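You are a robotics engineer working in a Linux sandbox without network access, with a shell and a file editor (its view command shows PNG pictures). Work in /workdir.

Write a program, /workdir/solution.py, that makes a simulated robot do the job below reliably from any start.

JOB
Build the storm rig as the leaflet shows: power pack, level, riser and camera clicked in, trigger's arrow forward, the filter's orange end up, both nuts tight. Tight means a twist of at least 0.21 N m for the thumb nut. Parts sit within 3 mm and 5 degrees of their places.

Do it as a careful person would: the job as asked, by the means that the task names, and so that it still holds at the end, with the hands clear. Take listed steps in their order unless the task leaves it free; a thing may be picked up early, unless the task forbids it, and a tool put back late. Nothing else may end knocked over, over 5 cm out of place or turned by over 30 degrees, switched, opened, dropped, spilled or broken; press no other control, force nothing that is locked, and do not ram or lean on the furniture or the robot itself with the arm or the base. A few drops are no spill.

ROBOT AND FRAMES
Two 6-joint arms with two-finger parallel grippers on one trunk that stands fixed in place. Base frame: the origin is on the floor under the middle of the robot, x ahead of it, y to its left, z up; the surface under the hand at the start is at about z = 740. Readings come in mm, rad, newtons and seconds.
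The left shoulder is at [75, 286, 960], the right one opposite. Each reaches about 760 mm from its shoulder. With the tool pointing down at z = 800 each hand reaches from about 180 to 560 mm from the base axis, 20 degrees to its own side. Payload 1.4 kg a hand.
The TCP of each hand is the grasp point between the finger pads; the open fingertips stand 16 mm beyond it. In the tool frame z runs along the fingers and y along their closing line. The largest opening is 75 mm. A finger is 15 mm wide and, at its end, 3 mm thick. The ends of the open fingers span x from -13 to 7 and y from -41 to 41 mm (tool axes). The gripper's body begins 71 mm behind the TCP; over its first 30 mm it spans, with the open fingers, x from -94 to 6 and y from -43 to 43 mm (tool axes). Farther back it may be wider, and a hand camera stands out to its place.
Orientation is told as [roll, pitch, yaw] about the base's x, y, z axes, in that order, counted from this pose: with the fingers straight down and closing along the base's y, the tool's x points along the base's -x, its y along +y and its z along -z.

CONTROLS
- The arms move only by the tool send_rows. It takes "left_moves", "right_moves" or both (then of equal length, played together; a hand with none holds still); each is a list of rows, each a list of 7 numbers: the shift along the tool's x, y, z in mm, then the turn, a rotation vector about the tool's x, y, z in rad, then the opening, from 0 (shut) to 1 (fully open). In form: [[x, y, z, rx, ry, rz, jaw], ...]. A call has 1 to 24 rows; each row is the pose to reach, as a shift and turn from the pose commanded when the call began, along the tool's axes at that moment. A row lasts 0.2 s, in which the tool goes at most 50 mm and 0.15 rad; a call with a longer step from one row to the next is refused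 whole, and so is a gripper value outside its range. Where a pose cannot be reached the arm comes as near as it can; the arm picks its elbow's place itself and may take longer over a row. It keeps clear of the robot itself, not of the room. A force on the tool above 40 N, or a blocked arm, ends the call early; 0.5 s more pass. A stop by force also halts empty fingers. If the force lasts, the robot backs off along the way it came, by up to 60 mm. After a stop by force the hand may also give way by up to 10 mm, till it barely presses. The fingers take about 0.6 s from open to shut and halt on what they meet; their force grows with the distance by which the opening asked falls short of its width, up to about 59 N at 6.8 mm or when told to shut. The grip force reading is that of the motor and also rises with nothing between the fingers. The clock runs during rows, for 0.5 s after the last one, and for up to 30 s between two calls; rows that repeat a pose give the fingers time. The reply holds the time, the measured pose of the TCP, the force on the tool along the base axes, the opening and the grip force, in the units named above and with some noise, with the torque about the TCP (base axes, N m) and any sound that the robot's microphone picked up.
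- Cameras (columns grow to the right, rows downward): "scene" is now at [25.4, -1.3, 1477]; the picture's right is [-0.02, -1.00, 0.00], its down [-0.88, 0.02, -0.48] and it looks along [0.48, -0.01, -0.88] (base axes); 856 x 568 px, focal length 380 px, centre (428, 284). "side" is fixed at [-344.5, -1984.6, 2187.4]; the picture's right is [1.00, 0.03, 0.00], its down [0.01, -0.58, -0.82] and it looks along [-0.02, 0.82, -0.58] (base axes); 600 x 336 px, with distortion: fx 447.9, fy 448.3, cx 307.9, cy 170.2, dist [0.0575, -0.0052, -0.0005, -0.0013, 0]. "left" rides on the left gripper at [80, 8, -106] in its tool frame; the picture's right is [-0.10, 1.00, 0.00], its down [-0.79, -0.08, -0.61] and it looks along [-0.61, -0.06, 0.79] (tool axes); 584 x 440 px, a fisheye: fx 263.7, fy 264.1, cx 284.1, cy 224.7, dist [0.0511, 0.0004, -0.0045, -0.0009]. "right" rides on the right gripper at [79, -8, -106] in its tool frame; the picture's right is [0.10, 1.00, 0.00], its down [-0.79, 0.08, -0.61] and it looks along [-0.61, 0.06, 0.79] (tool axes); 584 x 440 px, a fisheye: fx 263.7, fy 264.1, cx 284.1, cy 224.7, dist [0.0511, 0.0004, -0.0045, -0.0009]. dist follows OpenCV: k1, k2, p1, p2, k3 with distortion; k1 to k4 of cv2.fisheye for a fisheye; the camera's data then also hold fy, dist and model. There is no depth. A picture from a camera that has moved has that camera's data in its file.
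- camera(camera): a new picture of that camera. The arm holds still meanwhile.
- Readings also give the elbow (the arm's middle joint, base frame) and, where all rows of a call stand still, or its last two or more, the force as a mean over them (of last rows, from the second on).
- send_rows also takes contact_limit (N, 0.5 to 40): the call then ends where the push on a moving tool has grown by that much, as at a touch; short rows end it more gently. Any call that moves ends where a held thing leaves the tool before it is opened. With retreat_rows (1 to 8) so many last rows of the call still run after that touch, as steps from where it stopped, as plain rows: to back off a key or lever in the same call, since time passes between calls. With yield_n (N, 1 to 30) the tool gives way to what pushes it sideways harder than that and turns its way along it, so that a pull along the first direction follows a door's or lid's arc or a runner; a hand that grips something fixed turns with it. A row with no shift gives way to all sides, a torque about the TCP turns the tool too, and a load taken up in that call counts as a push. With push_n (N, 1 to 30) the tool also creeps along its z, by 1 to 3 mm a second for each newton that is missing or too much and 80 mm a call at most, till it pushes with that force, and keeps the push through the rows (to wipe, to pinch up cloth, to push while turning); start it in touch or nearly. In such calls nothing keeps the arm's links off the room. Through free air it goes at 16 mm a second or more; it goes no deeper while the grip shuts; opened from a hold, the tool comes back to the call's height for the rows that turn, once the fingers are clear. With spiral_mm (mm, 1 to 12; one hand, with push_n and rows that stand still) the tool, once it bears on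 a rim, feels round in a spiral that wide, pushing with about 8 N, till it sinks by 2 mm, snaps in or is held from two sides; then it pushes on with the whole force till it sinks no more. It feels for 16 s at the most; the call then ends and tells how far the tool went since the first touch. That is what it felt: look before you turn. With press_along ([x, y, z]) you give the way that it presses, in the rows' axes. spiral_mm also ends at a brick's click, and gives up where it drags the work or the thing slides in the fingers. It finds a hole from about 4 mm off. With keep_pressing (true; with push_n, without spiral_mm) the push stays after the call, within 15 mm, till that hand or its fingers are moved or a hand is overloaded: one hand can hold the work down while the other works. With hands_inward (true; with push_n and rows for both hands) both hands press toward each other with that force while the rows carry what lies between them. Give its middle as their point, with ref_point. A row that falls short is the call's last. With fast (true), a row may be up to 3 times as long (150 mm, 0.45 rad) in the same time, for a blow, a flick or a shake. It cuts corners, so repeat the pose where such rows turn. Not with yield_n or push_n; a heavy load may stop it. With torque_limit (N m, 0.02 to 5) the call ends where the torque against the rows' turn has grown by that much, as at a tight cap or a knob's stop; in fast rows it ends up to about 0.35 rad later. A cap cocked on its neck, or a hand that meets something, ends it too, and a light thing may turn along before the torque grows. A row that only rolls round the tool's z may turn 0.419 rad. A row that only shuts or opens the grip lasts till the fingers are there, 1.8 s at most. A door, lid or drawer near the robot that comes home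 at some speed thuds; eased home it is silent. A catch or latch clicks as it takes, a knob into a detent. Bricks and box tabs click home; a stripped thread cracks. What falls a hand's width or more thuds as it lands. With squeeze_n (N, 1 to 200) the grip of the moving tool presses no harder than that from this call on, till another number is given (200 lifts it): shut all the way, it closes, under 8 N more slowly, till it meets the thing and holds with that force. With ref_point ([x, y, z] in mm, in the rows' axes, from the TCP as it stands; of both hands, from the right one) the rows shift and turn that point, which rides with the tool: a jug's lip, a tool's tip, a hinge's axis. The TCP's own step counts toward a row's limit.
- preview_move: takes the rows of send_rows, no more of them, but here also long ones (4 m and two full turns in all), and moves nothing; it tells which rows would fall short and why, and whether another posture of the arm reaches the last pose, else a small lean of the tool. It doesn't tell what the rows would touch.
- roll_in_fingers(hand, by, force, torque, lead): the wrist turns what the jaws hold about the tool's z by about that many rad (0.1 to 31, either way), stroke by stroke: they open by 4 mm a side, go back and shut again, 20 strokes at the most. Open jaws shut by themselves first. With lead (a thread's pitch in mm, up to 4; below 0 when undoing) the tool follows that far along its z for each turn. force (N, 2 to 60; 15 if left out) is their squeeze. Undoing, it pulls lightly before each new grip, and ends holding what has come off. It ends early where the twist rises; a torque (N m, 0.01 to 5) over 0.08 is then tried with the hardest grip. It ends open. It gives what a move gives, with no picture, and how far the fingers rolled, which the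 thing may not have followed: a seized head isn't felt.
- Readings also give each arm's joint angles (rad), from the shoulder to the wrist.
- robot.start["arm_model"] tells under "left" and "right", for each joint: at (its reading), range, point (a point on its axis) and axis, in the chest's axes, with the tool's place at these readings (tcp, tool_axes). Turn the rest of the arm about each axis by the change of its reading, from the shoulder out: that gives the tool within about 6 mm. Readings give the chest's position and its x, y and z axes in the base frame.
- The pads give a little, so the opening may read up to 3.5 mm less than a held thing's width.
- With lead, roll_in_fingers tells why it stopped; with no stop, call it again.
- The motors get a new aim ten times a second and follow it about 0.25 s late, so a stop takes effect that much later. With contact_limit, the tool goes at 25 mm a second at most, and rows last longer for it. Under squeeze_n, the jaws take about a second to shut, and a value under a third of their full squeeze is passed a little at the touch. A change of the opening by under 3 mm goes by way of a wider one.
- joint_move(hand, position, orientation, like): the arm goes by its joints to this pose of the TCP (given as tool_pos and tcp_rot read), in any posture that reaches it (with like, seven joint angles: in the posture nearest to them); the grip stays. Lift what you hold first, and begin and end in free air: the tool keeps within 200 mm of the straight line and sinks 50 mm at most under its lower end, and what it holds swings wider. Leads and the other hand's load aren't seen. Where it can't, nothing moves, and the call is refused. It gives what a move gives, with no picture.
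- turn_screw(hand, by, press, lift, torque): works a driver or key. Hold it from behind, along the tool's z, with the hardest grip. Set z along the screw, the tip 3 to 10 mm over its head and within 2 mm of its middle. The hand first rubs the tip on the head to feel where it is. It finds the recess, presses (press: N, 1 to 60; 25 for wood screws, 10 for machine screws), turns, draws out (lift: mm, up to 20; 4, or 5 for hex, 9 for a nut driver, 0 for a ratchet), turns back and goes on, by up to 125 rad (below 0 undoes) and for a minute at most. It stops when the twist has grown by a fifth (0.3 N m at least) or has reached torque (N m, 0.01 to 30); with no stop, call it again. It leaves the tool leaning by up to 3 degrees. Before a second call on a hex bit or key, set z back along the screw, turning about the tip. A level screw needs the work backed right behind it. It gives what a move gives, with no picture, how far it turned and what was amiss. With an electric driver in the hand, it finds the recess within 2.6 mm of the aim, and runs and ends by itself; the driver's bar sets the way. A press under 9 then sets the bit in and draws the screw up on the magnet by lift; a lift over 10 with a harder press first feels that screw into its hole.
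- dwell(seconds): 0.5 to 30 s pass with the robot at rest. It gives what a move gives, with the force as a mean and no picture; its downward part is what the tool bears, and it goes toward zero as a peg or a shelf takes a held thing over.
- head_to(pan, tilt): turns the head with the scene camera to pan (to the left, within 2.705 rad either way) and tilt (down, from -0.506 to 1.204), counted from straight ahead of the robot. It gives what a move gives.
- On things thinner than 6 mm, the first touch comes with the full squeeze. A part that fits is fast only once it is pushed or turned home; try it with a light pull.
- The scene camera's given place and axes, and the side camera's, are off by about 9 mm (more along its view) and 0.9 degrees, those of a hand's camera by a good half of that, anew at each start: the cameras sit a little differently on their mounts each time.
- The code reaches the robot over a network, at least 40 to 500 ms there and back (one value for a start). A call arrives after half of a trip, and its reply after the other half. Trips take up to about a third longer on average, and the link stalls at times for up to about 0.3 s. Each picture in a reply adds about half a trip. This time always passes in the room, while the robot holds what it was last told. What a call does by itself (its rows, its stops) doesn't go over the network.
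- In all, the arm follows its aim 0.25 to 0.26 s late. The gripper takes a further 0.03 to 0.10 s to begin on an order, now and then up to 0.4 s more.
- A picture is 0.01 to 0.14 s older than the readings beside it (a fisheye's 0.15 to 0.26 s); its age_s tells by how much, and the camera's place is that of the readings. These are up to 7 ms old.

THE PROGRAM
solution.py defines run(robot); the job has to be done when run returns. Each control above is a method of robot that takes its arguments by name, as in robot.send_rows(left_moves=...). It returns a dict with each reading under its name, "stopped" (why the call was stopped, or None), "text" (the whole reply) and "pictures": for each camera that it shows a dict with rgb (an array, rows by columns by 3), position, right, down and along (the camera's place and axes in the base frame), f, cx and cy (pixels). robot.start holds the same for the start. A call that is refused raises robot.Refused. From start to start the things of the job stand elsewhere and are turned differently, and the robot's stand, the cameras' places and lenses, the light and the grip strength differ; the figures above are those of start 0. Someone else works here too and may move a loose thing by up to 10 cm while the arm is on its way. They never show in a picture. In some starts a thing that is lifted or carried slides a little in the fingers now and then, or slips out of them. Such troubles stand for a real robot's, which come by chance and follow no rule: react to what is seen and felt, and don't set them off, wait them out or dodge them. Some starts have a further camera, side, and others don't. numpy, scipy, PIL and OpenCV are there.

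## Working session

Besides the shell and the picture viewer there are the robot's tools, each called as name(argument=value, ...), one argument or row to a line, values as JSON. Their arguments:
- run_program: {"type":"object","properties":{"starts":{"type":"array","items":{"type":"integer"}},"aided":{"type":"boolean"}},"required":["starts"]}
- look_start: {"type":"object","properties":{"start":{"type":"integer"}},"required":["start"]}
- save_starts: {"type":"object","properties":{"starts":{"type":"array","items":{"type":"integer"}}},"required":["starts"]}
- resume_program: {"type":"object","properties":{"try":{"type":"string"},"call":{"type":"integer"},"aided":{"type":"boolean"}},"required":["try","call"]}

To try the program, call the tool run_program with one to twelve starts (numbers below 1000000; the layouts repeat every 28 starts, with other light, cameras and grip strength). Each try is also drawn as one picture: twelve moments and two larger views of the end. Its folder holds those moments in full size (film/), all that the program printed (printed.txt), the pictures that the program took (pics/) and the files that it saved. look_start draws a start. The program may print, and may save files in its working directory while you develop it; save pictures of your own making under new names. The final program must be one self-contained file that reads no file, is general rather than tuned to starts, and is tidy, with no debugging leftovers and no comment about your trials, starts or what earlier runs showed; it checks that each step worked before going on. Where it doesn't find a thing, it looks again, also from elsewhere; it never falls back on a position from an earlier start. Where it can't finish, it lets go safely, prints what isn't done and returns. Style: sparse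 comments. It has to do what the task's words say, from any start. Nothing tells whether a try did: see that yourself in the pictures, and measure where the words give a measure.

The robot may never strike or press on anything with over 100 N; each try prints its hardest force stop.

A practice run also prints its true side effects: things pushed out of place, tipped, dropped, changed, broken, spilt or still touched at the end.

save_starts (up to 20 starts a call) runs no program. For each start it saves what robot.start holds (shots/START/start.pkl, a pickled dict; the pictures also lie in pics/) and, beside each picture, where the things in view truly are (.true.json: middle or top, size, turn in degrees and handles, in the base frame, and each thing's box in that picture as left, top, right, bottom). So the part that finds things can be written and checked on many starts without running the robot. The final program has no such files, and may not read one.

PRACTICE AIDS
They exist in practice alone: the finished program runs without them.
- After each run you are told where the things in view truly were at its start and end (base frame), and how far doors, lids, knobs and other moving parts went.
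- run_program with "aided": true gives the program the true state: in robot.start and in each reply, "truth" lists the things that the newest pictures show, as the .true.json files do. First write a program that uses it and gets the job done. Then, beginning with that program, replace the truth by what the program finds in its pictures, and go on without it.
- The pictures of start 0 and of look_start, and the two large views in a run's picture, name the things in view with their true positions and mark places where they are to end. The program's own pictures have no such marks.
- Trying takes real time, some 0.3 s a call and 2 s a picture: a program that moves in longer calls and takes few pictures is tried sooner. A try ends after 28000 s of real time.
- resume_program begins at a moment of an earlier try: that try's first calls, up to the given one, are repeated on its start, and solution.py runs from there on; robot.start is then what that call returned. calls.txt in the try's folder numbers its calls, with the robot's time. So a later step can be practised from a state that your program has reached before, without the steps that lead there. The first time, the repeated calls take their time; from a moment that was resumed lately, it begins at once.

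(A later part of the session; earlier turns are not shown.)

```bash
cd /workdir && head -c 29500 src/g_plan.py
```

```text
# ---------------------------------------------------------------- planning

Way = namedtuple('Way', 'cost arm grip')
Meeting = namedtuple('Meeting', 'cost give take hold T')
Ghost = namedtuple('Ghost', 'shape number')
BACK_OFF, NUT_BACK_OFF, HOVER, CRUISE, HANDS_APART = 55.0, 28.0, 10.0, 18.0, 6.0
# What it costs to set a part down and take it anew, and to pass it from hand to hand.
STAGE, PASSING = 6.0, 9.0


def open_for(grip, play=9.0):
    return min(FULL_OPENING, grip.width + 2 * play)


@lru_cache(None)
def usable_grips(kind):
    """The grips at which the hand touches the part with its pads alone."""
    def free(grip, opening, backs, least):
        balls = hand_balls(opening)
        X = apply(backed(grip.T, np.array(backs)), balls[:, :3])
        return (kind.shape.distance(X.reshape(-1, 3)).reshape(len(backs), -1) - balls[:, 3]).min() > least
    return [g for g in kind.grips if free(g, g.width + 1, [0], 0) and free(g, open_for(g), range(0, 60, 8), 1.5)]


def distances(layout, X, r, horizon=45.0):
    """From balls at X (..., 3) to the table and to a layout: {thing: (pose, doubt)}."""
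    shape, r = X.shape[:-1], np.broadcast_to(r, X.shape[:-1]).ravel()
    X = X.reshape(-1, 3)
    d = np.full(len(X), horizon)
    for thing, (T, doubt) in layout.items():
        s = thing.shape
        local = (X - T[:3, 3]) @ T[:3, :3]
        outside = np.maximum(s.lo - local, local - s.hi)
        near = np.flatnonzero(np.maximum(np.maximum(outside[:, 0], outside[:, 1]), outside[:, 2]) - r - doubt < d)
        if len(near):
            d[near] = np.minimum(d[near], s.distance(local[near]) - r[near] - doubt)
    return d.reshape(shape)


def arm_balls(arm, q, opening, load=()):
    """Places (n, m, 3) and radii of the balls that fill the hand, its load, the wrist and the forearm."""
    upper, fore, wrist, tool = arm.kin.frames(q)
    hand = np.vstack([hand_balls(opening), np.c_[np.reshape(load, (-1, 3)), np.zeros(len(load))]])
    groups = ((tool, hand), (wrist, WRIST_BALLS), (fore, FOREARM_BALLS))
    X = np.concatenate([apply(T, B[:, :3]) for T, B in groups], 1)
    return X, np.concatenate([B[:, 3] for _, B in groups]), len(hand), (upper[:, :3, 3], fore[:, :3, 3])


def body(arm, q, opening):
    """An arm as a layout."""
    links = UPPER_BALLS, FOREARM_BALLS, WRIST_BALLS, hand_balls(opening)
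    return {Ghost(Balls(balls), 0): place for balls, place in zip(links, zip(arm.kin.frames(q), (20, 20, 15, 0)))}


def clearance(arm, q, opening, layout, load=()):
    """How far the arm stays from things and from the table, and whether it keeps off the robot."""
    X, r, hand, upper_arm = arm_balls(arm, q, opening, load)
    things, table = distances(layout, X, r).min(1), (X[..., 2] - r).min(1) - TABLE
    own = [SHELF.distance(X.reshape(-1, 3)).reshape(X.shape[:2]) - r - 9,
           segment_distance(X, (-60, 0, 800), (-60, 0, 1600)) - r - 60,
           segment_distance(X[:, :hand], *upper_arm) - r[:hand] - 38]
    own += [segment_distance(X[:, :hand + 1], (60, y, 860), (60, y, 958)) - r[:hand + 1] - 72 for y in (-300, 300)]
    return things, table, np.min([d.min(1) for d in own], 0)


def grip_costs(arm, grip, kind, T, layout, offsets, play=9.0, margin=1.0, back=BACK_OFF):
    """For each twin of a part at T: the cost of holding it by `grip`, also when it is moved by `offsets`."""
    tools = kind.twins @ grip.T
    backs = backed(tools[:, None], back * np.array([0.35, 0.7, 1]))
    carried = pose(offsets) @ tools[:, None]
    q = arm.kin.joints(T @ np.concatenate([carried, pose(offsets[0]) @ backs], 1))
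    room = joint_room(q).min(1)
    costs, fit = np.full(len(tools), np.inf), np.flatnonzero(room > 0.045 * margin)
    if len(fit):
        things, table, own = (d.reshape(len(fit), -1).min(1)
                              for d in clearance(arm, q[fit].reshape(-1, 6), open_for(grip, play), layout))
        cost = grip.cost + 2 * np.clip(1 - room[fit] / 0.35, 0, 1) ** 2 + 3 * np.clip(1 - things / 14, 0, 1) ** 2
        costs[fit] = np.where(np.min([things, table, own], 0) > 5 * margin - 3.5, cost, np.inf)
    return costs


def lift_offsets(kind):
    return np.outer([0, 0.5, 1], (kind.lift + HOVER) * EZ)


def seat_offsets(kind):
    start = kind.entry + HOVER * unit(kind.entry)
    return np.array([kind.drop * EZ, (kind.drop * EZ + start) / 2, start, start + 10 * EZ])


def pick_costs(arm, grip, kind, T, layout, margin=1.0):
    return grip_costs(arm, grip, kind, T, layout, lift_offsets(kind) @ T[:3, :3], 9.0, margin)


def seat_costs(arm, grip, kind, T, layout, margin=1.0):
    back = NUT_BACK_OFF if kind is NUT else BACK_OFF
    return grip_costs(arm, grip, kind, T, layout, seat_offsets(kind), 4.0, margin, back)


def ways(costs, arms, kind, T, layout, fine=False):
    """The cost of each (arm, grip) that works at T."""
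    found = {(arm, grip): costs(arm, grip, kind, T, layout).min()
             for arm in arms for grip in usable_grips(kind) if grip.fine or not fine}
    return {key: cost for key, cost in found.items() if np.isfinite(cost)}


def padded(layout, extra):
    return {thing: (T, doubt + extra) for thing, (T, doubt) in layout.items()}


def pick_cost(arms, kind, T, layout, fine=False):
    """What it costs to take a part at T with some room to spare."""
    best = np.inf
    for grip in sorted(usable_grips(kind), key=lambda grip: grip.cost):
        if grip.cost < best and (grip.fine or not fine):
            best = min(best, *(pick_costs(arm, grip, kind, T, padded(layout, 7)).min() for arm in arms))
    return best


def roomy(arm, tools, opening, layout):
    """Which of many tool poses the arm can take, and what their lack of room costs."""
    q, balls = arm.kin.joints(tools), hand_balls(opening)
    lowest = (tools[:, 2, :3] @ balls[:, :3].T - balls[:, 3]).min(1) + tools[:, 2, 3]
    index = np.flatnonzero((joint_room(q) > 0.06) & (lowest > TABLE + 2))[:1500]
    things, table, own = clearance(arm, q[index], opening, layout)
    cost = 3 * np.clip(1 - things / 20, 0, 1) ** 2 + 2 * np.clip(1 - joint_room(q[index]) / 0.35, 0, 1) ** 2
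    free = np.min([things, table, own], 0) > 2
    return index[free], cost[free]


def pinches(kind, grip, slack=1.5):
    """Whether both fingertips would bear on the part, and nothing else of the hand."""
    def gaps(T, opening):
        balls = hand_balls(opening)
        return kind.shape.distance(apply(T, balls[:, :3])) - balls[:, 3], balls
    inside, balls = gaps(grip.T, grip.width - 4)
    pads = [(inside < 0) & (balls[:, 2] > -10) & (side * balls[:, 1] > 0) for side in (-1, 1)]
    return (min(pad.sum() for pad in pads) > 2 and gaps(grip.T, grip.width + slack)[0].min() > 0
            and all(gaps(backed(grip.closing().T, back), open_for(grip))[0].min() > 2 for back in (0, 15, 35)))


@lru_cache(None)
def any_grips(kind, count=500):
    """Grips from all sides, each across one of the part's solids, or across all that lie between the pads."""
    def across(T):
        (a, i, m), (b, j, n) = (next(zip(*shape.cast(apply(T, 200 * way), -way[None] @ T[:3, :3].T))) for way in (EY, -EY))
        on_lever = kind is RISER and RED in (shape.solids[i]['colour'], shape.solids[j]['colour'])
        if on_lever or np.isinf(a + b) or (m - n) @ T[:3, 1] < 1.9:
            return T, np.inf
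        return T @ pose((b - a) / 2 * EY), 400 - a - b
    shape, rng, grips = kind.shape, np.random.default_rng(0), []
    sizes = np.sort(shape.halves, 1)[:, 1:].prod(1)
    for i in rng.choice(len(sizes), 12 * count, p=sizes / sizes.sum()):
        half, axis = shape.halves[i], rng.integers(3)
        point = rng.uniform(-half, half) * (np.arange(3) != axis) * (EZ if shape.radii[i] and axis < 2 else 1)
        T = (inv(shape.to_blocks[i]) @ spin(2, rng.uniform(-PI, PI) * (shape.radii[i] > 0))
             @ pose(point, np.roll(np.eye(3), axis - 1, 0)) @ spin(2, PI * rng.integers(2)) @ spin(1, rng.uniform(-PI, PI)))
        options = (Grip(backed(T, 8), width, False, 4 + (0.01 + 0.2 * kind.mass) * norm(T[:3, 3] - shape.middle))
                   for T, width in ((T, 2 * half[axis]), across(T)) if width < 68)
        grips += itertools.islice((grip for grip in options if pinches(kind, grip)), 1)
        if len(grips) == count:
            break
    return grips


@lru_cache(None)
def flush_grips(kind):
    """Grips from edge to edge for a filter that lies flat. It is as wide as the jaws open, so they end just above it."""
    grips = []
    for turn, tilt, quarter in grid([PI / 2, -PI / 2], [-0.25, 0, 0.3, 0.55], [0, 1][:1 + (kind is DARK_FILTER)]):
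        height = 3 + 8 * (np.cos(tilt) + abs(np.sin(tilt)))
        T = backed(pose(kind.shape.middle) @ spin(0, PI / 2) @ spin(2, turn), height) @ spin(1, -tilt)
        grips.append(Grip(backed(T, 8), FULL_OPENING, False, 4 + 12 * tilt ** 2, tuple(quarter * PI / 2 * T[1, :3])))
    return grips


def flush_ways(arms, kind, T, layout):
    found = {(arm, grip): pick_costs(arm, grip.closing(), kind, T, layout).min() for arm in arms for grip in flush_grips(kind)}
    return {key: cost for key, cost in found.items() if np.isfinite(cost)}


def varied_grips(kind, count, rng, skew):
    """Random variants of a part's grips, not yet checked."""
    bases = usable_grips(kind) + any_grips(kind)
    picks, wobble = rng.integers(len(bases), size=count), rng.uniform(-1, 1, (count, 5)) * rng.uniform(size=(count, 1)) ** 0.5
    tools = np.array([grip.T for grip in bases])[picks] @ pose(8 * EZ + wobble[:, :2] @ [(6, 0, 0), (0, 0, 4)])
    tools = backed(rng.choice(kind.twins, count) @ tools @ spin(1, 0.35 * wobble[:, 2]), 8)
    return [Grip(T, base.width, False, max(4, base.cost) + 0.7 * abs(x) + 1.5 * skew * np.hypot(a, b),
                 (skew * a * (0.5 if base.width < 5 else 0.15), 0, skew * b * 0.2))
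            for T, base, (x, _, _, a, b) in zip(tools, map(bases.__getitem__, picks), wobble)]


def headroom(kind, grips, rests):
    """(rests, grips): how far the open hand stays off the table when the part lies in each of these rests."""
    balls, ups = hand_balls(0), (np.array(rests)[:, None] @ kind.twins)[..., 2, :]
    rooms = []
    for grip in grips:
        up = ups @ grip.T
        lowest = (up[..., :3] @ balls[:, :3].T - balls[:, 3]).min(-1) + up[..., 3] - np.abs(up[..., 1]) * open_for(grip) / 2
        rooms.append(np.where(up[..., 2] < -0.2, lowest, -np.inf).max(1))
    return np.reshape(rooms, (-1, len(ups))).T


@lru_cache(None)
def righting(kind):
    """For each rest: what it costs to get the part from there into a fine grip, and the grips that lead on."""
    costs = np.array([0 if rest[2, 2] > 0.99 or kind is POST else np.inf for rest in kind.rests])
    grips, links = varied_grips(kind, 25000, np.random.default_rng(0), 0), [[] for _ in costs]
    rooms = headroom(kind, grips, kind.rests)
    for cost in (STAGE, 2 * STAGE):
        onward = np.minimum(rooms, rooms[costs < cost].max(0, initial=-np.inf))
        for rest in np.flatnonzero(np.isinf(costs)):
            fit = [replace(g, cost=g.cost + 3 * max(1 - room / 12, 0) ** 2) for g, room in zip(grips, onward[rest]) if room > 2.5]
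            links[rest] = list(itertools.islice((g for g in sorted(fit, key=lambda g: g.cost) if pinches(kind, g)), 24))
            costs[rest] = cost if len(links[rest]) > 3 else np.inf
    return costs, links


def cost_to_go(kind, grips):
    """What it will cost to get from each of these grips to a fine one, by way of the table."""
    return STAGE + np.where(headroom(kind, grips, kind.rests) > 2.5, righting(kind)[0][:, None], np.inf).min(0, initial=PASSING)


def odd_ways(arms, kind, T, layout, rng):
    """Like `ways`, with grips from any side and a little askew, for a part that is hard to get at."""
    links = [replace(grip, T=twin @ grip.T) for grips in righting(kind)[1] for grip in grips for twin in kind.twins]
    grips, found = links + varied_grips(kind, 20000, rng, 1), {}
    skews = pose(8 * EZ) @ twist([(0, 0, 0, *grip.skew) for grip in grips]) @ pose(-8 * EZ)
    tools = T @ np.array([grip.T for grip in grips]) @ skews
    for arm in arms:
        index, cost = roomy(arm, tools, min(open_for(grip) for grip in kind.grips), layout)
        fit = [grips[i] for i in index]
        cost += [grip.cost for grip in fit]
        for order in (cost + cost_to_go(kind, fit), cost + 6 * tools[index, 2, 2] ** 2):
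            for grip in itertools.islice((fit[i] for i in np.argsort(order) if pinches(kind, fit[i])), 30):
                found[arm, grip] = pick_costs(arm, grip.closing(), kind, T, layout).min()
    return {key: cost for key, cost in found.items() if np.isfinite(cost)}


def best_way(first, second):
    both = [Way(first[key] + second[key], *key) for key in first if key in second]
    return min(both, key=lambda way: way.cost, default=None)


def reach_costs(kind, keys, poses, offsets):
    """A quick bound from reach alone: the cost (poses, keys) of each (arm, grip)."""
    costs = np.empty((len(poses), len(keys)))
    for i, (arm, grip) in enumerate(keys):
        tools = pose(offsets[[0, -1]])[:, None] @ kind.twins[::2 if kind.round else 1] @ grip.T
        room = joint_room(arm.kin.joints(poses[:, None, None] @ tools)).min(1).max(1)
        costs[:, i] = np.where(room > 0.05, grip.cost + 2 * np.clip(1 - room / 0.35, 0, 1) ** 2, np.inf)
    return costs


def without(layout, *things):
    return {t: place for t, place in layout.items() if isinstance(t, Ghost) or not any(map(t.rides_on, things))}


def footprint(shape, rest=np.eye(4)):
    points = apply(rest, shape.skin) * (1, 1, 0)
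    return points[np.unique(np.round(points / 16), axis=0, return_index=True)[1]]


def flat_distances(layout, X):
    """From points to the outlines of things, as seen from above."""
    d = np.full(X.shape[:-1], np.inf)
    for thing, (T, doubt) in layout.items():
        x, y, _ = T[:3, np.abs(T[2, :3]).argmin()]
        axes = spin(2, np.arctan2(y, x))[:3, :2]
        own, local = apply(T, thing.shape.skin) @ axes, X @ axes
        outside = np.maximum(own.min(0) - local, local - own.max(0))
        d = np.minimum(d, norm(np.maximum(outside, 0)) + np.minimum(outside.max(-1), 0) - doubt)
    return d


def fall_risk(X, layout, table):
    """How badly a part would land if it slipped at these points."""
    beyond = np.maximum(table[0] - X[..., :2], X[..., :2] - table[1]).max(-1)
    return (np.abs(X[..., 2] - TABLE) / 60) ** 1.5 + 3 * (flat_distances(layout, X) < 15) + np.clip(12 + beyond / 5, 0, 25)


def free_spots(kind, rest, layout, table, rng, count=250):
    """Poses on the table with room around them, and how much."""
    x, y = rng.uniform(np.maximum(table[0], (200, -800)), np.minimum(table[1], (620, 800)), (int(count * (8 + kind.shape.reach / 5)), 2)).T
    poses = standing(x, y, rng.uniform(-PI, PI, len(x)))
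    X = apply(poses, footprint(kind.shape, rest))
    inside = np.minimum(X[..., :2] - table[0], table[1] - X[..., :2]).min((1, 2))
    room = np.minimum(flat_distances(layout, X).min(1), np.minimum(inside, X[..., 0].min(1) - 190) + 5)
    keep = np.flatnonzero(room > 15)[:count]
    return poses[keep] @ rest, room[keep]


def stopover(kind, first, second, layout, later, table, rng, rest=np.eye(4)):
    """A spot that one of the `first` ways can serve, and one of the `second` can take from with `later` in place."""
    def fitting(found, least):
        rooms = headroom(kind, [grip for _, grip in found], [rest])[0]
        return sorted((key for key, room in zip(found, rooms) if room > least), key=found.get)[:14]
    layouts, sides = (padded(layout, 2), padded({**layout, **later}, 2)), (fitting(first, 0), fitting(second, 2))
    spots, room = free_spots(kind, rest, layouts[1], table, rng) if all(sides) else ((), ())
    if not len(spots):
        return None, None
    bounds = [reach_costs(kind, keys, spots, lift_offsets(kind) @ rest[:3, :3]) + [found[key] for key in keys]
              for found, keys in zip((first, second), sides)]
    extra = 2 * np.clip(1 - room / 60, 0, 1)
    bound = bounds[0].min(1) + bounds[1].min(1) + extra
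    best = np.inf, None, None
    for i in np.argsort(bound)[:40]:
        if bound[i] >= best[0] - 0.5:
            break
        put, take = (best_way(found, {key: pick_costs(*key, kind, raised(spots[i], spare), things).min()
                                      for key in (keys[j] for j in np.argsort(b[i])[:4])})
                     for found, keys, b, things, spare in zip((first, second), sides, bounds, layouts, (2, 0)))
        if put.cost + take.cost + extra[i] < best[0]:
            best = put.cost + take.cost + extra[i], put._replace(cost=put.cost + take.cost), spots[i]
    return best[1:]


def hand_gap(give, take):
    """How far two hands stay apart while one closes in on a part and the other then leaves it."""
    def between(staying, moving):
        near, far = Balls(hand_balls(staying.width)), hand_balls(open_for(moving))
        X = apply(inv(staying.T) @ backed(moving.T, np.array([0, 10, 25, BACK_OFF])), far[:, :3])
        return (near.distance(X.reshape(-1, 3)).reshape(4, -1) - far[:, 3]).min()
    return min(between(give, take), between(take, give))


def meeting(kind, first, second, layout, table, rng, count=1200):
    """How one of the `first` ways can pass a part to one of the `second` in the air; None if none can."""
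    places = pose(rng.uniform((250, -200, TABLE + 50), (540, 200, TABLE + 300), (count, 3)))
    risk, layout = 0.4 * fall_risk(places[:, :3, 3], layout, table), padded(layout, 12)
    places = places @ twist(rng.normal(size=(count, 6)) * 0.3) @ spin(1, rng.uniform(-PI, PI, count))
    pairs = [(a, b) for a in first for b in second if a[0] is not b[0]]
    order = np.argsort([first[a] + second[b] for a, b in pairs] + rng.uniform(0, 5, len(pairs)))
    found, tried = [], 0
    for (giver, give), (taker, take) in (pairs[k] for k in np.repeat(order, min(3, len(kind.twins)))[:2500]):
        hold = replace(take, T=rng.choice(kind.twins) @ take.T)
        apart = hand_gap(give, hold)
        if apart < HANDS_APART:
            continue
        # The hands come at the part each from its own side.
        facing = Rotation.align_vectors([(0, giver.side, 0)], [give.T[:3, 2] - hold.T[:3, 2]])[0].as_matrix()
        poses = places @ pose(R=facing) @ pose(-give.T[:3, 3])
        q, p = (arm.kin.joints(poses[:, None] @ backed(grip.T, np.array([0, 0.5, 1]) * BACK_OFF))
                for arm, grip in ((giver, give), (taker, hold)))
        room = np.minimum(joint_room(q), joint_room(p)).min(1)
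        costs = (first[giver, give] + second[taker, take] + 20 / apart
                 + np.where(room > 0.12, risk + 3 * np.clip(1 - room / 0.4, 0, 1) ** 2, np.inf))
        load = apply(inv(give.T), kind.shape.skin)
        for i in np.argsort(costs)[:min(12, np.isfinite(costs).sum())]:
            rooms = (clearance(giver, q[i, :1], give.width, layout, load),
                     clearance(giver, q[i], open_for(give), {**layout, **body(taker, p[i, 0], take.width)}),
                     clearance(taker, p[i], open_for(take), {**layout, **body(giver, q[i, 0], give.width)}))
            if (np.hstack(rooms).min(1) > (HANDS_APART - 2, 20, 10)).all():
                found.append(Meeting(costs[i], Way(costs[i], giver, give), Way(0, taker, take), hold.T, poses[i]))
                break
        tried += 1
        if len(found) >= 12 or tried >= 80:
            break
    return min(found, key=lambda plan: plan.cost, default=None)


def drag_plan(arms, part, layout, table, rng, count=20000):
    """How shut fingertips can draw a part to where it can be picked up: the way, and the shift."""
    def handy(T, room):
        if not part.fallen:
            return np.isfinite(pick_cost(arms, kind, T, layout))
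        if kind in FILTERS:
            flat = levelled(min(T @ kind.twins @ inv(kind.rests[0]), key=lean_of)) @ kind.rests[0]
            return bool(flush_ways(arms, kind, flat, padded(layout, 7)))
        x, y, _ = apply(T, kind.shape.middle)
        return rooms[-1] > room and 250 < np.hypot(x - 60, abs(y) - 300) < 440

    kind, T, outline = part.kind, part.T, footprint(part.shape, part.T)
    X = apply(T, kind.shape.skin)
    top = X[(X[:, 2] - 0.08 * norm(X - X.mean(0))).argmax()] if part.fallen else apply(T, kind.top)
    top = np.maximum(top, (-np.inf, -np.inf, TABLE + 6))
    heading, lean, roll = rng.uniform((-PI, 0, -PI), (PI, 1.15, PI), (count, 3)).T
    tools = inv(T) @ backed(pose(top) @ spin(2, heading) @ spin(1, lean) @ TOOL_DOWN @ spin(2, roll), FINGER[0, 0])
    hooks = sorted((cost + lean[i], k, i) for k, arm in enumerate(arms) for i, cost in zip(*roomy(arm, T @ tools, 0, layout)))
    for room, length, bearing in grid([35, 18], [50, 80, 120, 160, 220], np.arange(0, 6.2, 0.3)) if hooks else ():
        shifts = np.outer(np.arange(0, length + 1, 10), [np.cos(bearing), np.sin(bearing), 0])
        path, swept = pose(shifts) @ T, outline + shifts[:, None]
        rooms = flat_distances(layout, swept).min(1)
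        inside = np.minimum(swept[-1, :, :2] - np.maximum(table[0], (195, -1000)), table[1] - swept[-1, :, :2]).min()
        if inside > 5 and (rooms >= np.minimum(8, rooms[0] + 0.15 * norm(shifts))).all() and handy(path[-1], room):
            for cost, k, i in hooks[:30]:
                poses = np.concatenate([path, raised(path[[0, -1]], 25)]) @ tools[i]
                if len(roomy(arms[k], poses, 0, layout)[0]) == len(poses):
                    return Way(cost, arms[k], Grip(tools[i], 0, False, cost)), shifts[-1]
    return None, None


def joint_line(arm, a, b, step=9.0):
    ends = arm.told(np.array([a, b]))
    length = norm(ends[0, :3, 3] - ends[1, :3, 3]) + 150 * norm(b - a)
    return np.linspace(a, b, int(length / step) + 2)


def waypoints(arm, ends, count, rng):
    """Joint readings through which a way between two ends may lead."""
    A, B = arm.kin.frames(ends)[3]
    lifted = [raised(backed(T, back), height)
              for T in (A, B) for back, height in ((0, 12), (0, 30), (0, 70), (0, 130), (50, 0), (90, 40))]
    mixed = ends[0] + rng.uniform(-0.15, 1.15, (count, 1)) * (ends[1] - ends[0])
    level = arm.kin.frames(mixed)[3]
    level[:, :2, 3] += rng.normal(size=(count, 2)) * 50
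    level[:, 2, 3] = min(A[2, 3], B[2, 3]) + (abs(A[2, 3] - B[2, 3]) + 40) * rng.uniform(size=count) ** 2
    mixed += rng.normal(size=(count, 6)) * 0.25 - rng.uniform(size=(count, 1)) * (0, 0.7, 0.3, -0.5, 0, 0)
    near = ends[rng.integers(2, size=count)] + rng.uniform(size=(count, 1)) * (rng.normal(size=(count, 6)) * 0.2 - (0, 0.6, 0, -0.3, 0, 0))
    nodes = np.vstack([arm.kin.joints(np.vstack([lifted, level])), mixed, near])
    return nodes[joint_room(nodes) > 0.03]


def route(arm, goal, opening, layout, load, floor, risk, rng):
    """Joint readings that lead the arm to `goal`, closely spaced, and the room at each; None if there is no way."""
    ends = np.array([arm.q, goal])
    tips = arm.kin.frames(ends)[3]

    def rooms(q):
        things, table, own = clearance(arm, q, opening, layout, load)
        return np.stack([things, table + TABLE - floor, own + CRUISE], 1)
    at_ends = rooms(ends)

    def fits(q):
        away = norm(arm.kin.frames(q)[3][:, None, :3, 3] - tips[:, :3, 3])
        needed = np.minimum(CRUISE, (at_ends - 1.5 + np.maximum(away - 10, 0)[..., None] * (0.25, 0.5, 0.25)).min(1))
        return (rooms(q) >= needed).all(1)

    for count in (70, 120, 250) if len(load) else (0, 30, 100, 250)[:2 if floor > TABLE else 4]:
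        nodes = waypoints(arm, ends, count, rng)
        nodes = np.vstack([ends, nodes[fits(nodes)] if len(nodes) else nodes])
        scaled, edges = nodes * (1, 1, 0.8, 0.5, 0.5, 0.4) + 1e-9 * rng.normal(size=nodes.shape), np.triu_indices(len(nodes), 1)
        lengths = norm(scaled[:, None] - scaled) + 0.05
        if len(load):
            X = apply(arm.kin.frames((nodes[:, None] + nodes) / 2)[3], load.mean(0))
            risks = risk(X)
            halves = norm(X - np.diagonal(X).T) * (risks + np.diagonal(risks)) / 600
            lengths += halves + halves.T
        passed, lengths = set(), np.triu(lengths, 1)
        for _ in range(40 + count):
            before = dijkstra(lengths, False, 1, True)[1]
            if before[0] < 0:
                break
            chain = [0]
            while chain[-1] != 1:
                chain.append(before[chain[-1]])
            for a, b in {tuple(sorted(edge)) for edge in itertools.pairwise(chain)} - passed:
                blocked = np.flatnonzero(~fits(q := joint_line(arm, nodes[a], nodes[b])))
                if len(blocked):
                    spot = scaled[a] + (scaled[b] - scaled[a]) * blocked[len(blocked) // 2] / (len(q) - 1)
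                    near = segment_distance(spot, scaled[edges[0]], scaled[edges[1]])[:, 0]
                    lengths[edges] *= 1 + np.clip(1 - near / 0.3, 0, 1)
                    lengths[a, b] = np.inf
                    break
                passed.add((a, b))
            else:
                path = np.vstack([joint_line(arm, nodes[a], nodes[b], 4.0)[1:] for a, b in itertools.pairwise(chain)])
                return path, (rooms(path)[:, :2] + (0, floor - TABLE)).min(1)
    return None


def steps_of(kind):
    return [step for step, (what, _, _) in enumerate(STEPS) if what is kind]


def place_on_plate(step):
    _, under, at = STEPS[step]
    return pose(at) if under is None else place_on_plate(under) @ pose(at)


def lane(arm, T):
    """A layout that keeps the table free between an arm and a part."""
    line = np.array([60, -300 * arm.side, TABLE]) - T[:3, 3]
    return {Ghost(Shape([box(GREY, (-80, 300), 220, (0, 1))], 50), -1): (standing(*T[:2, 3], np.arctan2(line[1], line[0])), 0)}


def rig_before(step, plate):
    """The layout of the parts that sit on the plate when a step comes."""
    return {Ghost(STEPS[s][0].shape, s): (plate @ place_on_plate(s), 1.0) for s in range(step)}


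def slide(A, B, steps):
    """Poses on the table that lead from A to B."""
    s = np.linspace(0, 1, steps)
    x, y, z = (A[:3, 3] + np.outer(s, B[:3, 3] - A[:3, 3])).T
    return standing(x, y, yaw_of(A) + s * wrap(yaw_of(B) - yaw_of(A)), z)


def plate_way(arms, plate, path, layout):
    def along(T):
        return {t: (T @ inv(plate.T) @ P if t.rides_on(plate) else P, doubt) for t, (P, doubt) in layout.items() if t is not plate}
    found = [Way(max(grip_costs(arm, grip, PLATE, T, along(T), np.array([0 * EZ, 8 * EZ]))[0] for T in path), arm, grip)
             for arm in arms for grip in usable_grips(PLATE)
             if joint_room(arm.kin.joints(path @ grip.T)).min() > 0.1]
    return min((way for way in found if np.isfinite(way.cost)), key=lambda way: way.cost, default=None)


def wrist_play(arm, seats):
    """Over how many rad the hand can turn a nut at each of these seats, if it can bring one there."""
    tools = pose(seat_offsets(NUT)[[0, -1]])[:, None] @ NUT.twins @ usable_grips(NUT)[0].T
    free = (joint_room(arm.kin.joints(seats[:, None, None] @ tools)) > 0.08).sum(-1)
    return free[:, 0] * (free[:, 1] > 1) * NUT.period


def pairing_cost(picks, seats):
    """The least total cost of taking like parts to their seats. Each entry holds the costs (..., keys)."""
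    return np.min([sum((a + b).min(-1) for a, b in zip(order, seats)) for order in itertools.permutations(picks)], 0)


def reach_bound(arms, poses, layout):
    """For each pose of the plate: what reach alone adds to the cost of the later steps."""
    cost = 0
    for kind in (HOLDER, TRIGGER, *FILTERS, POST, ROOF):
        keys = [(arm, grip) for arm in arms for grip in usable_grips(kind) if grip.fine]
        seats = [reach_costs(kind, keys, poses @ place_on_plate(step), seat_offsets(kind)) for step in steps_of(kind)]
        picks = [np.minimum(reach_costs(kind, keys, part.T[None], lift_offsets(kind)), 50 if part.parent else 2.5)
                 for part in layout if part.kind is kind]
        cost = cost + pairing_cost(picks, seats)
    return cost


def racked_cost(arms, T, layout):
    """The cost of the parts that go from their stands to the plate at T, since they cannot be set down on the way."""
    cost, fixed = 0, {thing: place for thing, place in layout.items() if thing.parent or not thing.kind.grips}
    for kind in (*FILTERS, POST):
        keys = [(arm, grip) for arm in arms for grip in usable_grips(kind)]
        picks = [ways(pick_costs, arms, kind, part.T, without(fixed, part)) for part in layout if part.kind is kind]
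        seats = [ways(seat_costs, arms, kind, T @ place_on_plate(step), rig_before(step, T)) for step in steps_of(kind)]
        cost += pairing_cost(*([np.array([found.get(key, 25) for key in keys]) for found in side] for side in (picks, seats)))
    return cost


def plate_plan(arms, plate, layout, table, shiftable):
    """Where the plate should lie for the hands to reach every seat, and which parts lie in its way."""
    here, yaws = plate.T, np.radians([-135, -120, -105, -90, -75, -60, -45])
    x, y, yaw = grid(np.arange(max(table[0][0] + 95, 300), 470, 20), np.arange(-420, 161, 20), [*yaws, yaw_of(here)]).T
    poses = np.vstack([here[None], standing(x, y, yaw)])
    play = np.min([np.max([wrist_play(arm, poses @ place_on_plate(step)) for arm in arms], 0) for step in steps_of(NUT)], 0)
    poses, play = poses[play > 1.9], play[play > 1.9]
    paths = np.array([slide(here, T, 9) for T in poses])
    moved = norm((poses - here).reshape(-1, 16)) > 0
    cost = (moved + norm(poses[:, :3, 3] - here[:3, 3]) / 250 + np.abs(wrap(yaw_of(poses) - yaw_of(here))
```

```bash
cd /workdir && tail -c +29501 src/g_plan.py; cat src/i_hands.py
```

```text
)
            + np.minimum(4, 3 * wrap(yaw_of(poses) + PI / 2) ** 2) + 2 * np.clip(3.4 - play, 0, None))
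    corners = apply(poses, grid([-125, 125], [-85, 85], [0]))[..., :2]
    cost[moved & (np.minimum(corners - np.maximum(table[0], (195, -1000)), table[1] - corners).min((1, 2)) < 0)] = np.inf
    in_way = {}
    for thing, (T, doubt) in without(layout, plate).items():
        local = apply(inv(paths[:, 1:]), apply(T, footprint(thing.shape)))
        in_way[thing] = moved & ((np.abs(local[..., :2]) - (125, 85)).max(-1).min((1, 2)) < 10 + doubt)
        cost[in_way[thing]] += 1.3 + (thing.shape.reach / 60) ** 2 if thing in shiftable else np.inf
    index = np.flatnonzero(np.isfinite(cost))
    cost[index] += reach_bound(arms, poses[index], layout)
    found = []
    for i in sorted(index, key=cost.__getitem__)[:150]:
        blockers = [thing for thing in in_way if in_way[thing][i]]
        if not moved[i] or plate_way(arms, plate, paths[i], without(layout, *blockers)):
            found.append((cost[i] + 0.7 * racked_cost(arms, poses[i], layout), poses[i], blockers))
        if len(found) >= 30 or len(found) >= 8 and min(f[0] for f in found) < cost[i] + 12:
            break
    return min(found, key=lambda f: f[0], default=(0, here, []))[1:]
# ---------------------------------------------------------------- moving

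PARKED = np.array([-1.5, -0.1, 1.8, 1.3, 1.57, 0])
ROW_MM, ROW_RAD, ROWS = 44.0, 0.13, 24


def paced(start, poses, limits):
    """Picks rows from closely spaced poses, so that the hand starts and stops gently and keeps to the limits."""
    shift, turn = gap(np.vstack([start[None], poses[:-1]]), poses)
    steps = np.maximum(shift, turn * ROW_MM / ROW_RAD)
    gone = np.cumsum(steps)
    limits = np.minimum(limits, np.sqrt(36 + 18 * np.minimum(gone, gone[-1] - gone)))
    rows, spent = [], 0.0
    for i, cost in enumerate(steps / limits):
        if spent + cost > 1 and i:
            rows.append(poses[i - 1])
            spent = 0.0
        spent += cost
    return np.array(rows + [poses[-1]])


class Hands(Eyes):
    def other(self, arm):
        return self.arms[arm is self.arms[0]]

    def layout(self, base=None):
        """The things that no hand holds, with their doubt against `base` or the plate, and where lost ones may stand."""
        free = [t for t in self.present() if not any(t.rides_on(arm) for arm in self.arms)]
        lurking = {Ghost(t.shape, (t, i)): (T, 3) for t in self.things if t.astray for i, T in enumerate(t.haunts[:2])}
        return {t: (t.T, min(t.doubt(base or self.plate), 20)) for t in free} | lurking

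    def obstacles(self, arm, base=None):
        other = self.other(arm)
        return {**self.layout(base), **body(other, other.q, other.opening), **({other.held: (other.held.T, 3)} if other.held else {})}

    def command(self, name, **arguments):
        try:
            return self.take(getattr(self.robot, name)(**arguments))
        except self.robot.Refused as refusal:
            raise Setback(f'a move was refused: {refusal}')

    def play(self, arm, rows, **options):
        """Sends rows: poses in the tool's axes."""
        arm.aim = arm.aim @ rows[-1]
        rows = [[*row.tolist(), float(arm.jaw / FULL_OPENING)] for row in untwist(np.asarray(rows))]
        reply = self.command('send_rows', **{arm.name + '_moves': rows}, **options)
        if arm.held and not arm.holds():
            part, arm.held, arm.jaw = arm.held, None, FULL_OPENING
            part.lose(fallen=True)
            part.not_at.clear()
            arm.bear(0)
            raise Setback(f'the {part.kind.name} slipped out of the fingers')
        return reply

    def follow(self, arm, q, limits=ROW_MM, **options):
        """Runs along closely spaced joint readings. Gives the reply of a call that was stopped, else None."""
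        poses = paced(arm.told(arm.q), arm.told(q), limits)
        poses = np.vstack([poses, poses[[-1, -1]]])
        for part in np.array_split(poses, -(-len(poses) // (ROWS - 2))):
            rows = inv(arm.told(arm.q)) @ part
            first = untwist(rows[0])
            extra = int(max(norm(first[:3]) / (ROW_MM + 3), norm(first[3:]) / (ROW_RAD + 0.01)))
            reply = self.play(arm, [*line(np.eye(4), rows[0], extra + 1)[:-1], *rows], **options)
            if reply['stopped']:
                return reply
            shift, turn = gap(arm.told(arm.q), part[-1])
            if shift > 25 or turn > 0.15:
                raise Setback(f'the {arm.name} arm fell short of its way')
        return None

    def straight(self, arm, T, speed=ROW_MM, **options):
        shift, turn = gap(arm.T, T)
        q = arm.kin.joints(line(arm.T, T, int(max(shift, 300 * turn)) + 1))
        if joint_room(q[-1]) < -0.01:
            raise Setback(f'the {arm.name} arm cannot reach there')
        return self.follow(arm, q, speed, **options)

    def reach(self, arm, T, within=0.6, speed=ROW_MM, **options):
        """Goes straight to T and takes up what the soft joints leave, unless something bears the hand."""
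        for _ in range(3):
            shift, turn = gap(arm.T, T)
            if max(shift, 120 * turn) < within:
                break
            if self.straight(arm, T, speed, **options) and gap(arm.T, T)[0] > 3:
                raise Setback(f'the {arm.name} hand met something on its way')
            if arm.borne:
                break

    def travel(self, arm, q):
        """Goes to joint readings: an empty hand high over anything that may have been moved, a load low."""
        if joint_room(q) < -0.03:
            raise NoWay(f'the {arm.name} arm cannot reach there')
        things = self.layout()
        load = apply(inv(arm.T) @ arm.held.T, arm.held.shape.skin) if arm.held else ()
        for floor in [TABLE + 6] if arm.held else [TABLE + 95, TABLE]:
            found = route(arm, q, max(arm.opening, arm.jaw), self.obstacles(arm), load, floor,
                          lambda X: fall_risk(X, things, self.table), self.rng)
            if found:
                if self.follow(arm, found[0], np.clip(1.1 * found[1], 10, ROW_MM)):
                    raise Setback(f'the {arm.name} arm was stopped on its way')
                return
        raise NoWay(f'there is no free way for the {arm.name} arm')

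    def park(self, arm):
        if np.abs(arm.q - PARKED).max() > 0.1:
            self.travel(arm, PARKED)

    def go(self, arm, T):
        if not self.other(arm).held:
            self.park(self.other(arm))
        self.travel(arm, arm.kin.joints(T))

    def set_jaw(self, arm, opening, **options):
        arm.jaw = opening
        return self.play(arm, [np.eye(4)], **options)

    def swing_clear(self):
        """Lifts both hands over anything that may stand on the table and swings them aside."""
        for arm in self.arms:
            high = np.clip(arm.q - (0, 0.22, 0, 0, 0, 0), *(LIMITS + (0.05, -0.05)).T)
            q = np.vstack([joint_line(arm, arm.q, high, 4.0)[1:], joint_line(arm, high, PARKED, 4.0)[1:]])
            if self.follow(arm, q):
                raise Setback(f'the {arm.name} arm met something on its way')

    def viewpoints(self, arm, point, near, far, layout, count=160):
        """Joint readings at which the hand's camera has a free view of a point."""
        heading = np.arctan2(point[1] + 300 * arm.side, point[0] - 60)
        yaw, tilt, across, up, distance = self.rng.uniform([-1.1, -0.15, -0.4, 0.15, near],
                                                           [1.1, 0.75, 0.4, 0.5, far], (count, 5)).T
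        cameras = spin(2, heading + yaw) @ spin(1, -tilt) @ TOOL_DOWN @ arm.camera.local
        rays = (cameras[:, :3, :3] @ unit(np.c_[across, -up, np.ones(count)])[..., None])[..., 0]
        cameras[:, :3, 3] = point - distance[:, None] * rays
        q = arm.kin.joints(cameras @ inv(arm.camera.local))
        sight = point + np.linspace(0.12, 0.8, 30)[:, None] * (cameras[:, None, :3, 3] - point)
        screens = {thing: (T, 0) for thing, (T, _) in layout.items() if thing in self.present() and thing is not self.other(arm).held}
        hidden = (distances(screens | {Ghost(SHELF, 0): (np.eye(4), 12)}, sight, 0) < 5).any(1)
        things, table, own = clearance(arm, q, FULL_OPENING, layout)
        free = (joint_room(q) > 0.15) & (things > 22) & (table > 45) & (own > 10)
        return q[free & ~hidden] if (free & ~hidden).any() else q[free]

    def visit(self, arms, point, span=(200, 300), eyes=(), face=0 * EZ):
        """Looks at a point with a hand's camera, from the side `face` and not from that of `eyes`. None if no arm can."""
        def cost(option):
            arm, q = option
            side = unit(apply(arm.kin.frames(q)[3], arm.camera.local[:3, 3]) - point)
            return norm(q - arm.q) + 12 * max((side @ unit(eye - point) for eye in eyes), default=0) - 24 * side @ face
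        options = [(arm, q) for arm in arms for q in self.viewpoints(arm, point, *span, self.layout())[:30 if eyes else 6]]
        for arm, q in sorted(options, key=cost)[:3]:
            try:
                self.park(self.other(arm))
                self.travel(arm, q)
            except NoWay:
                continue
            return self.look(arm)[0]
        return None
```

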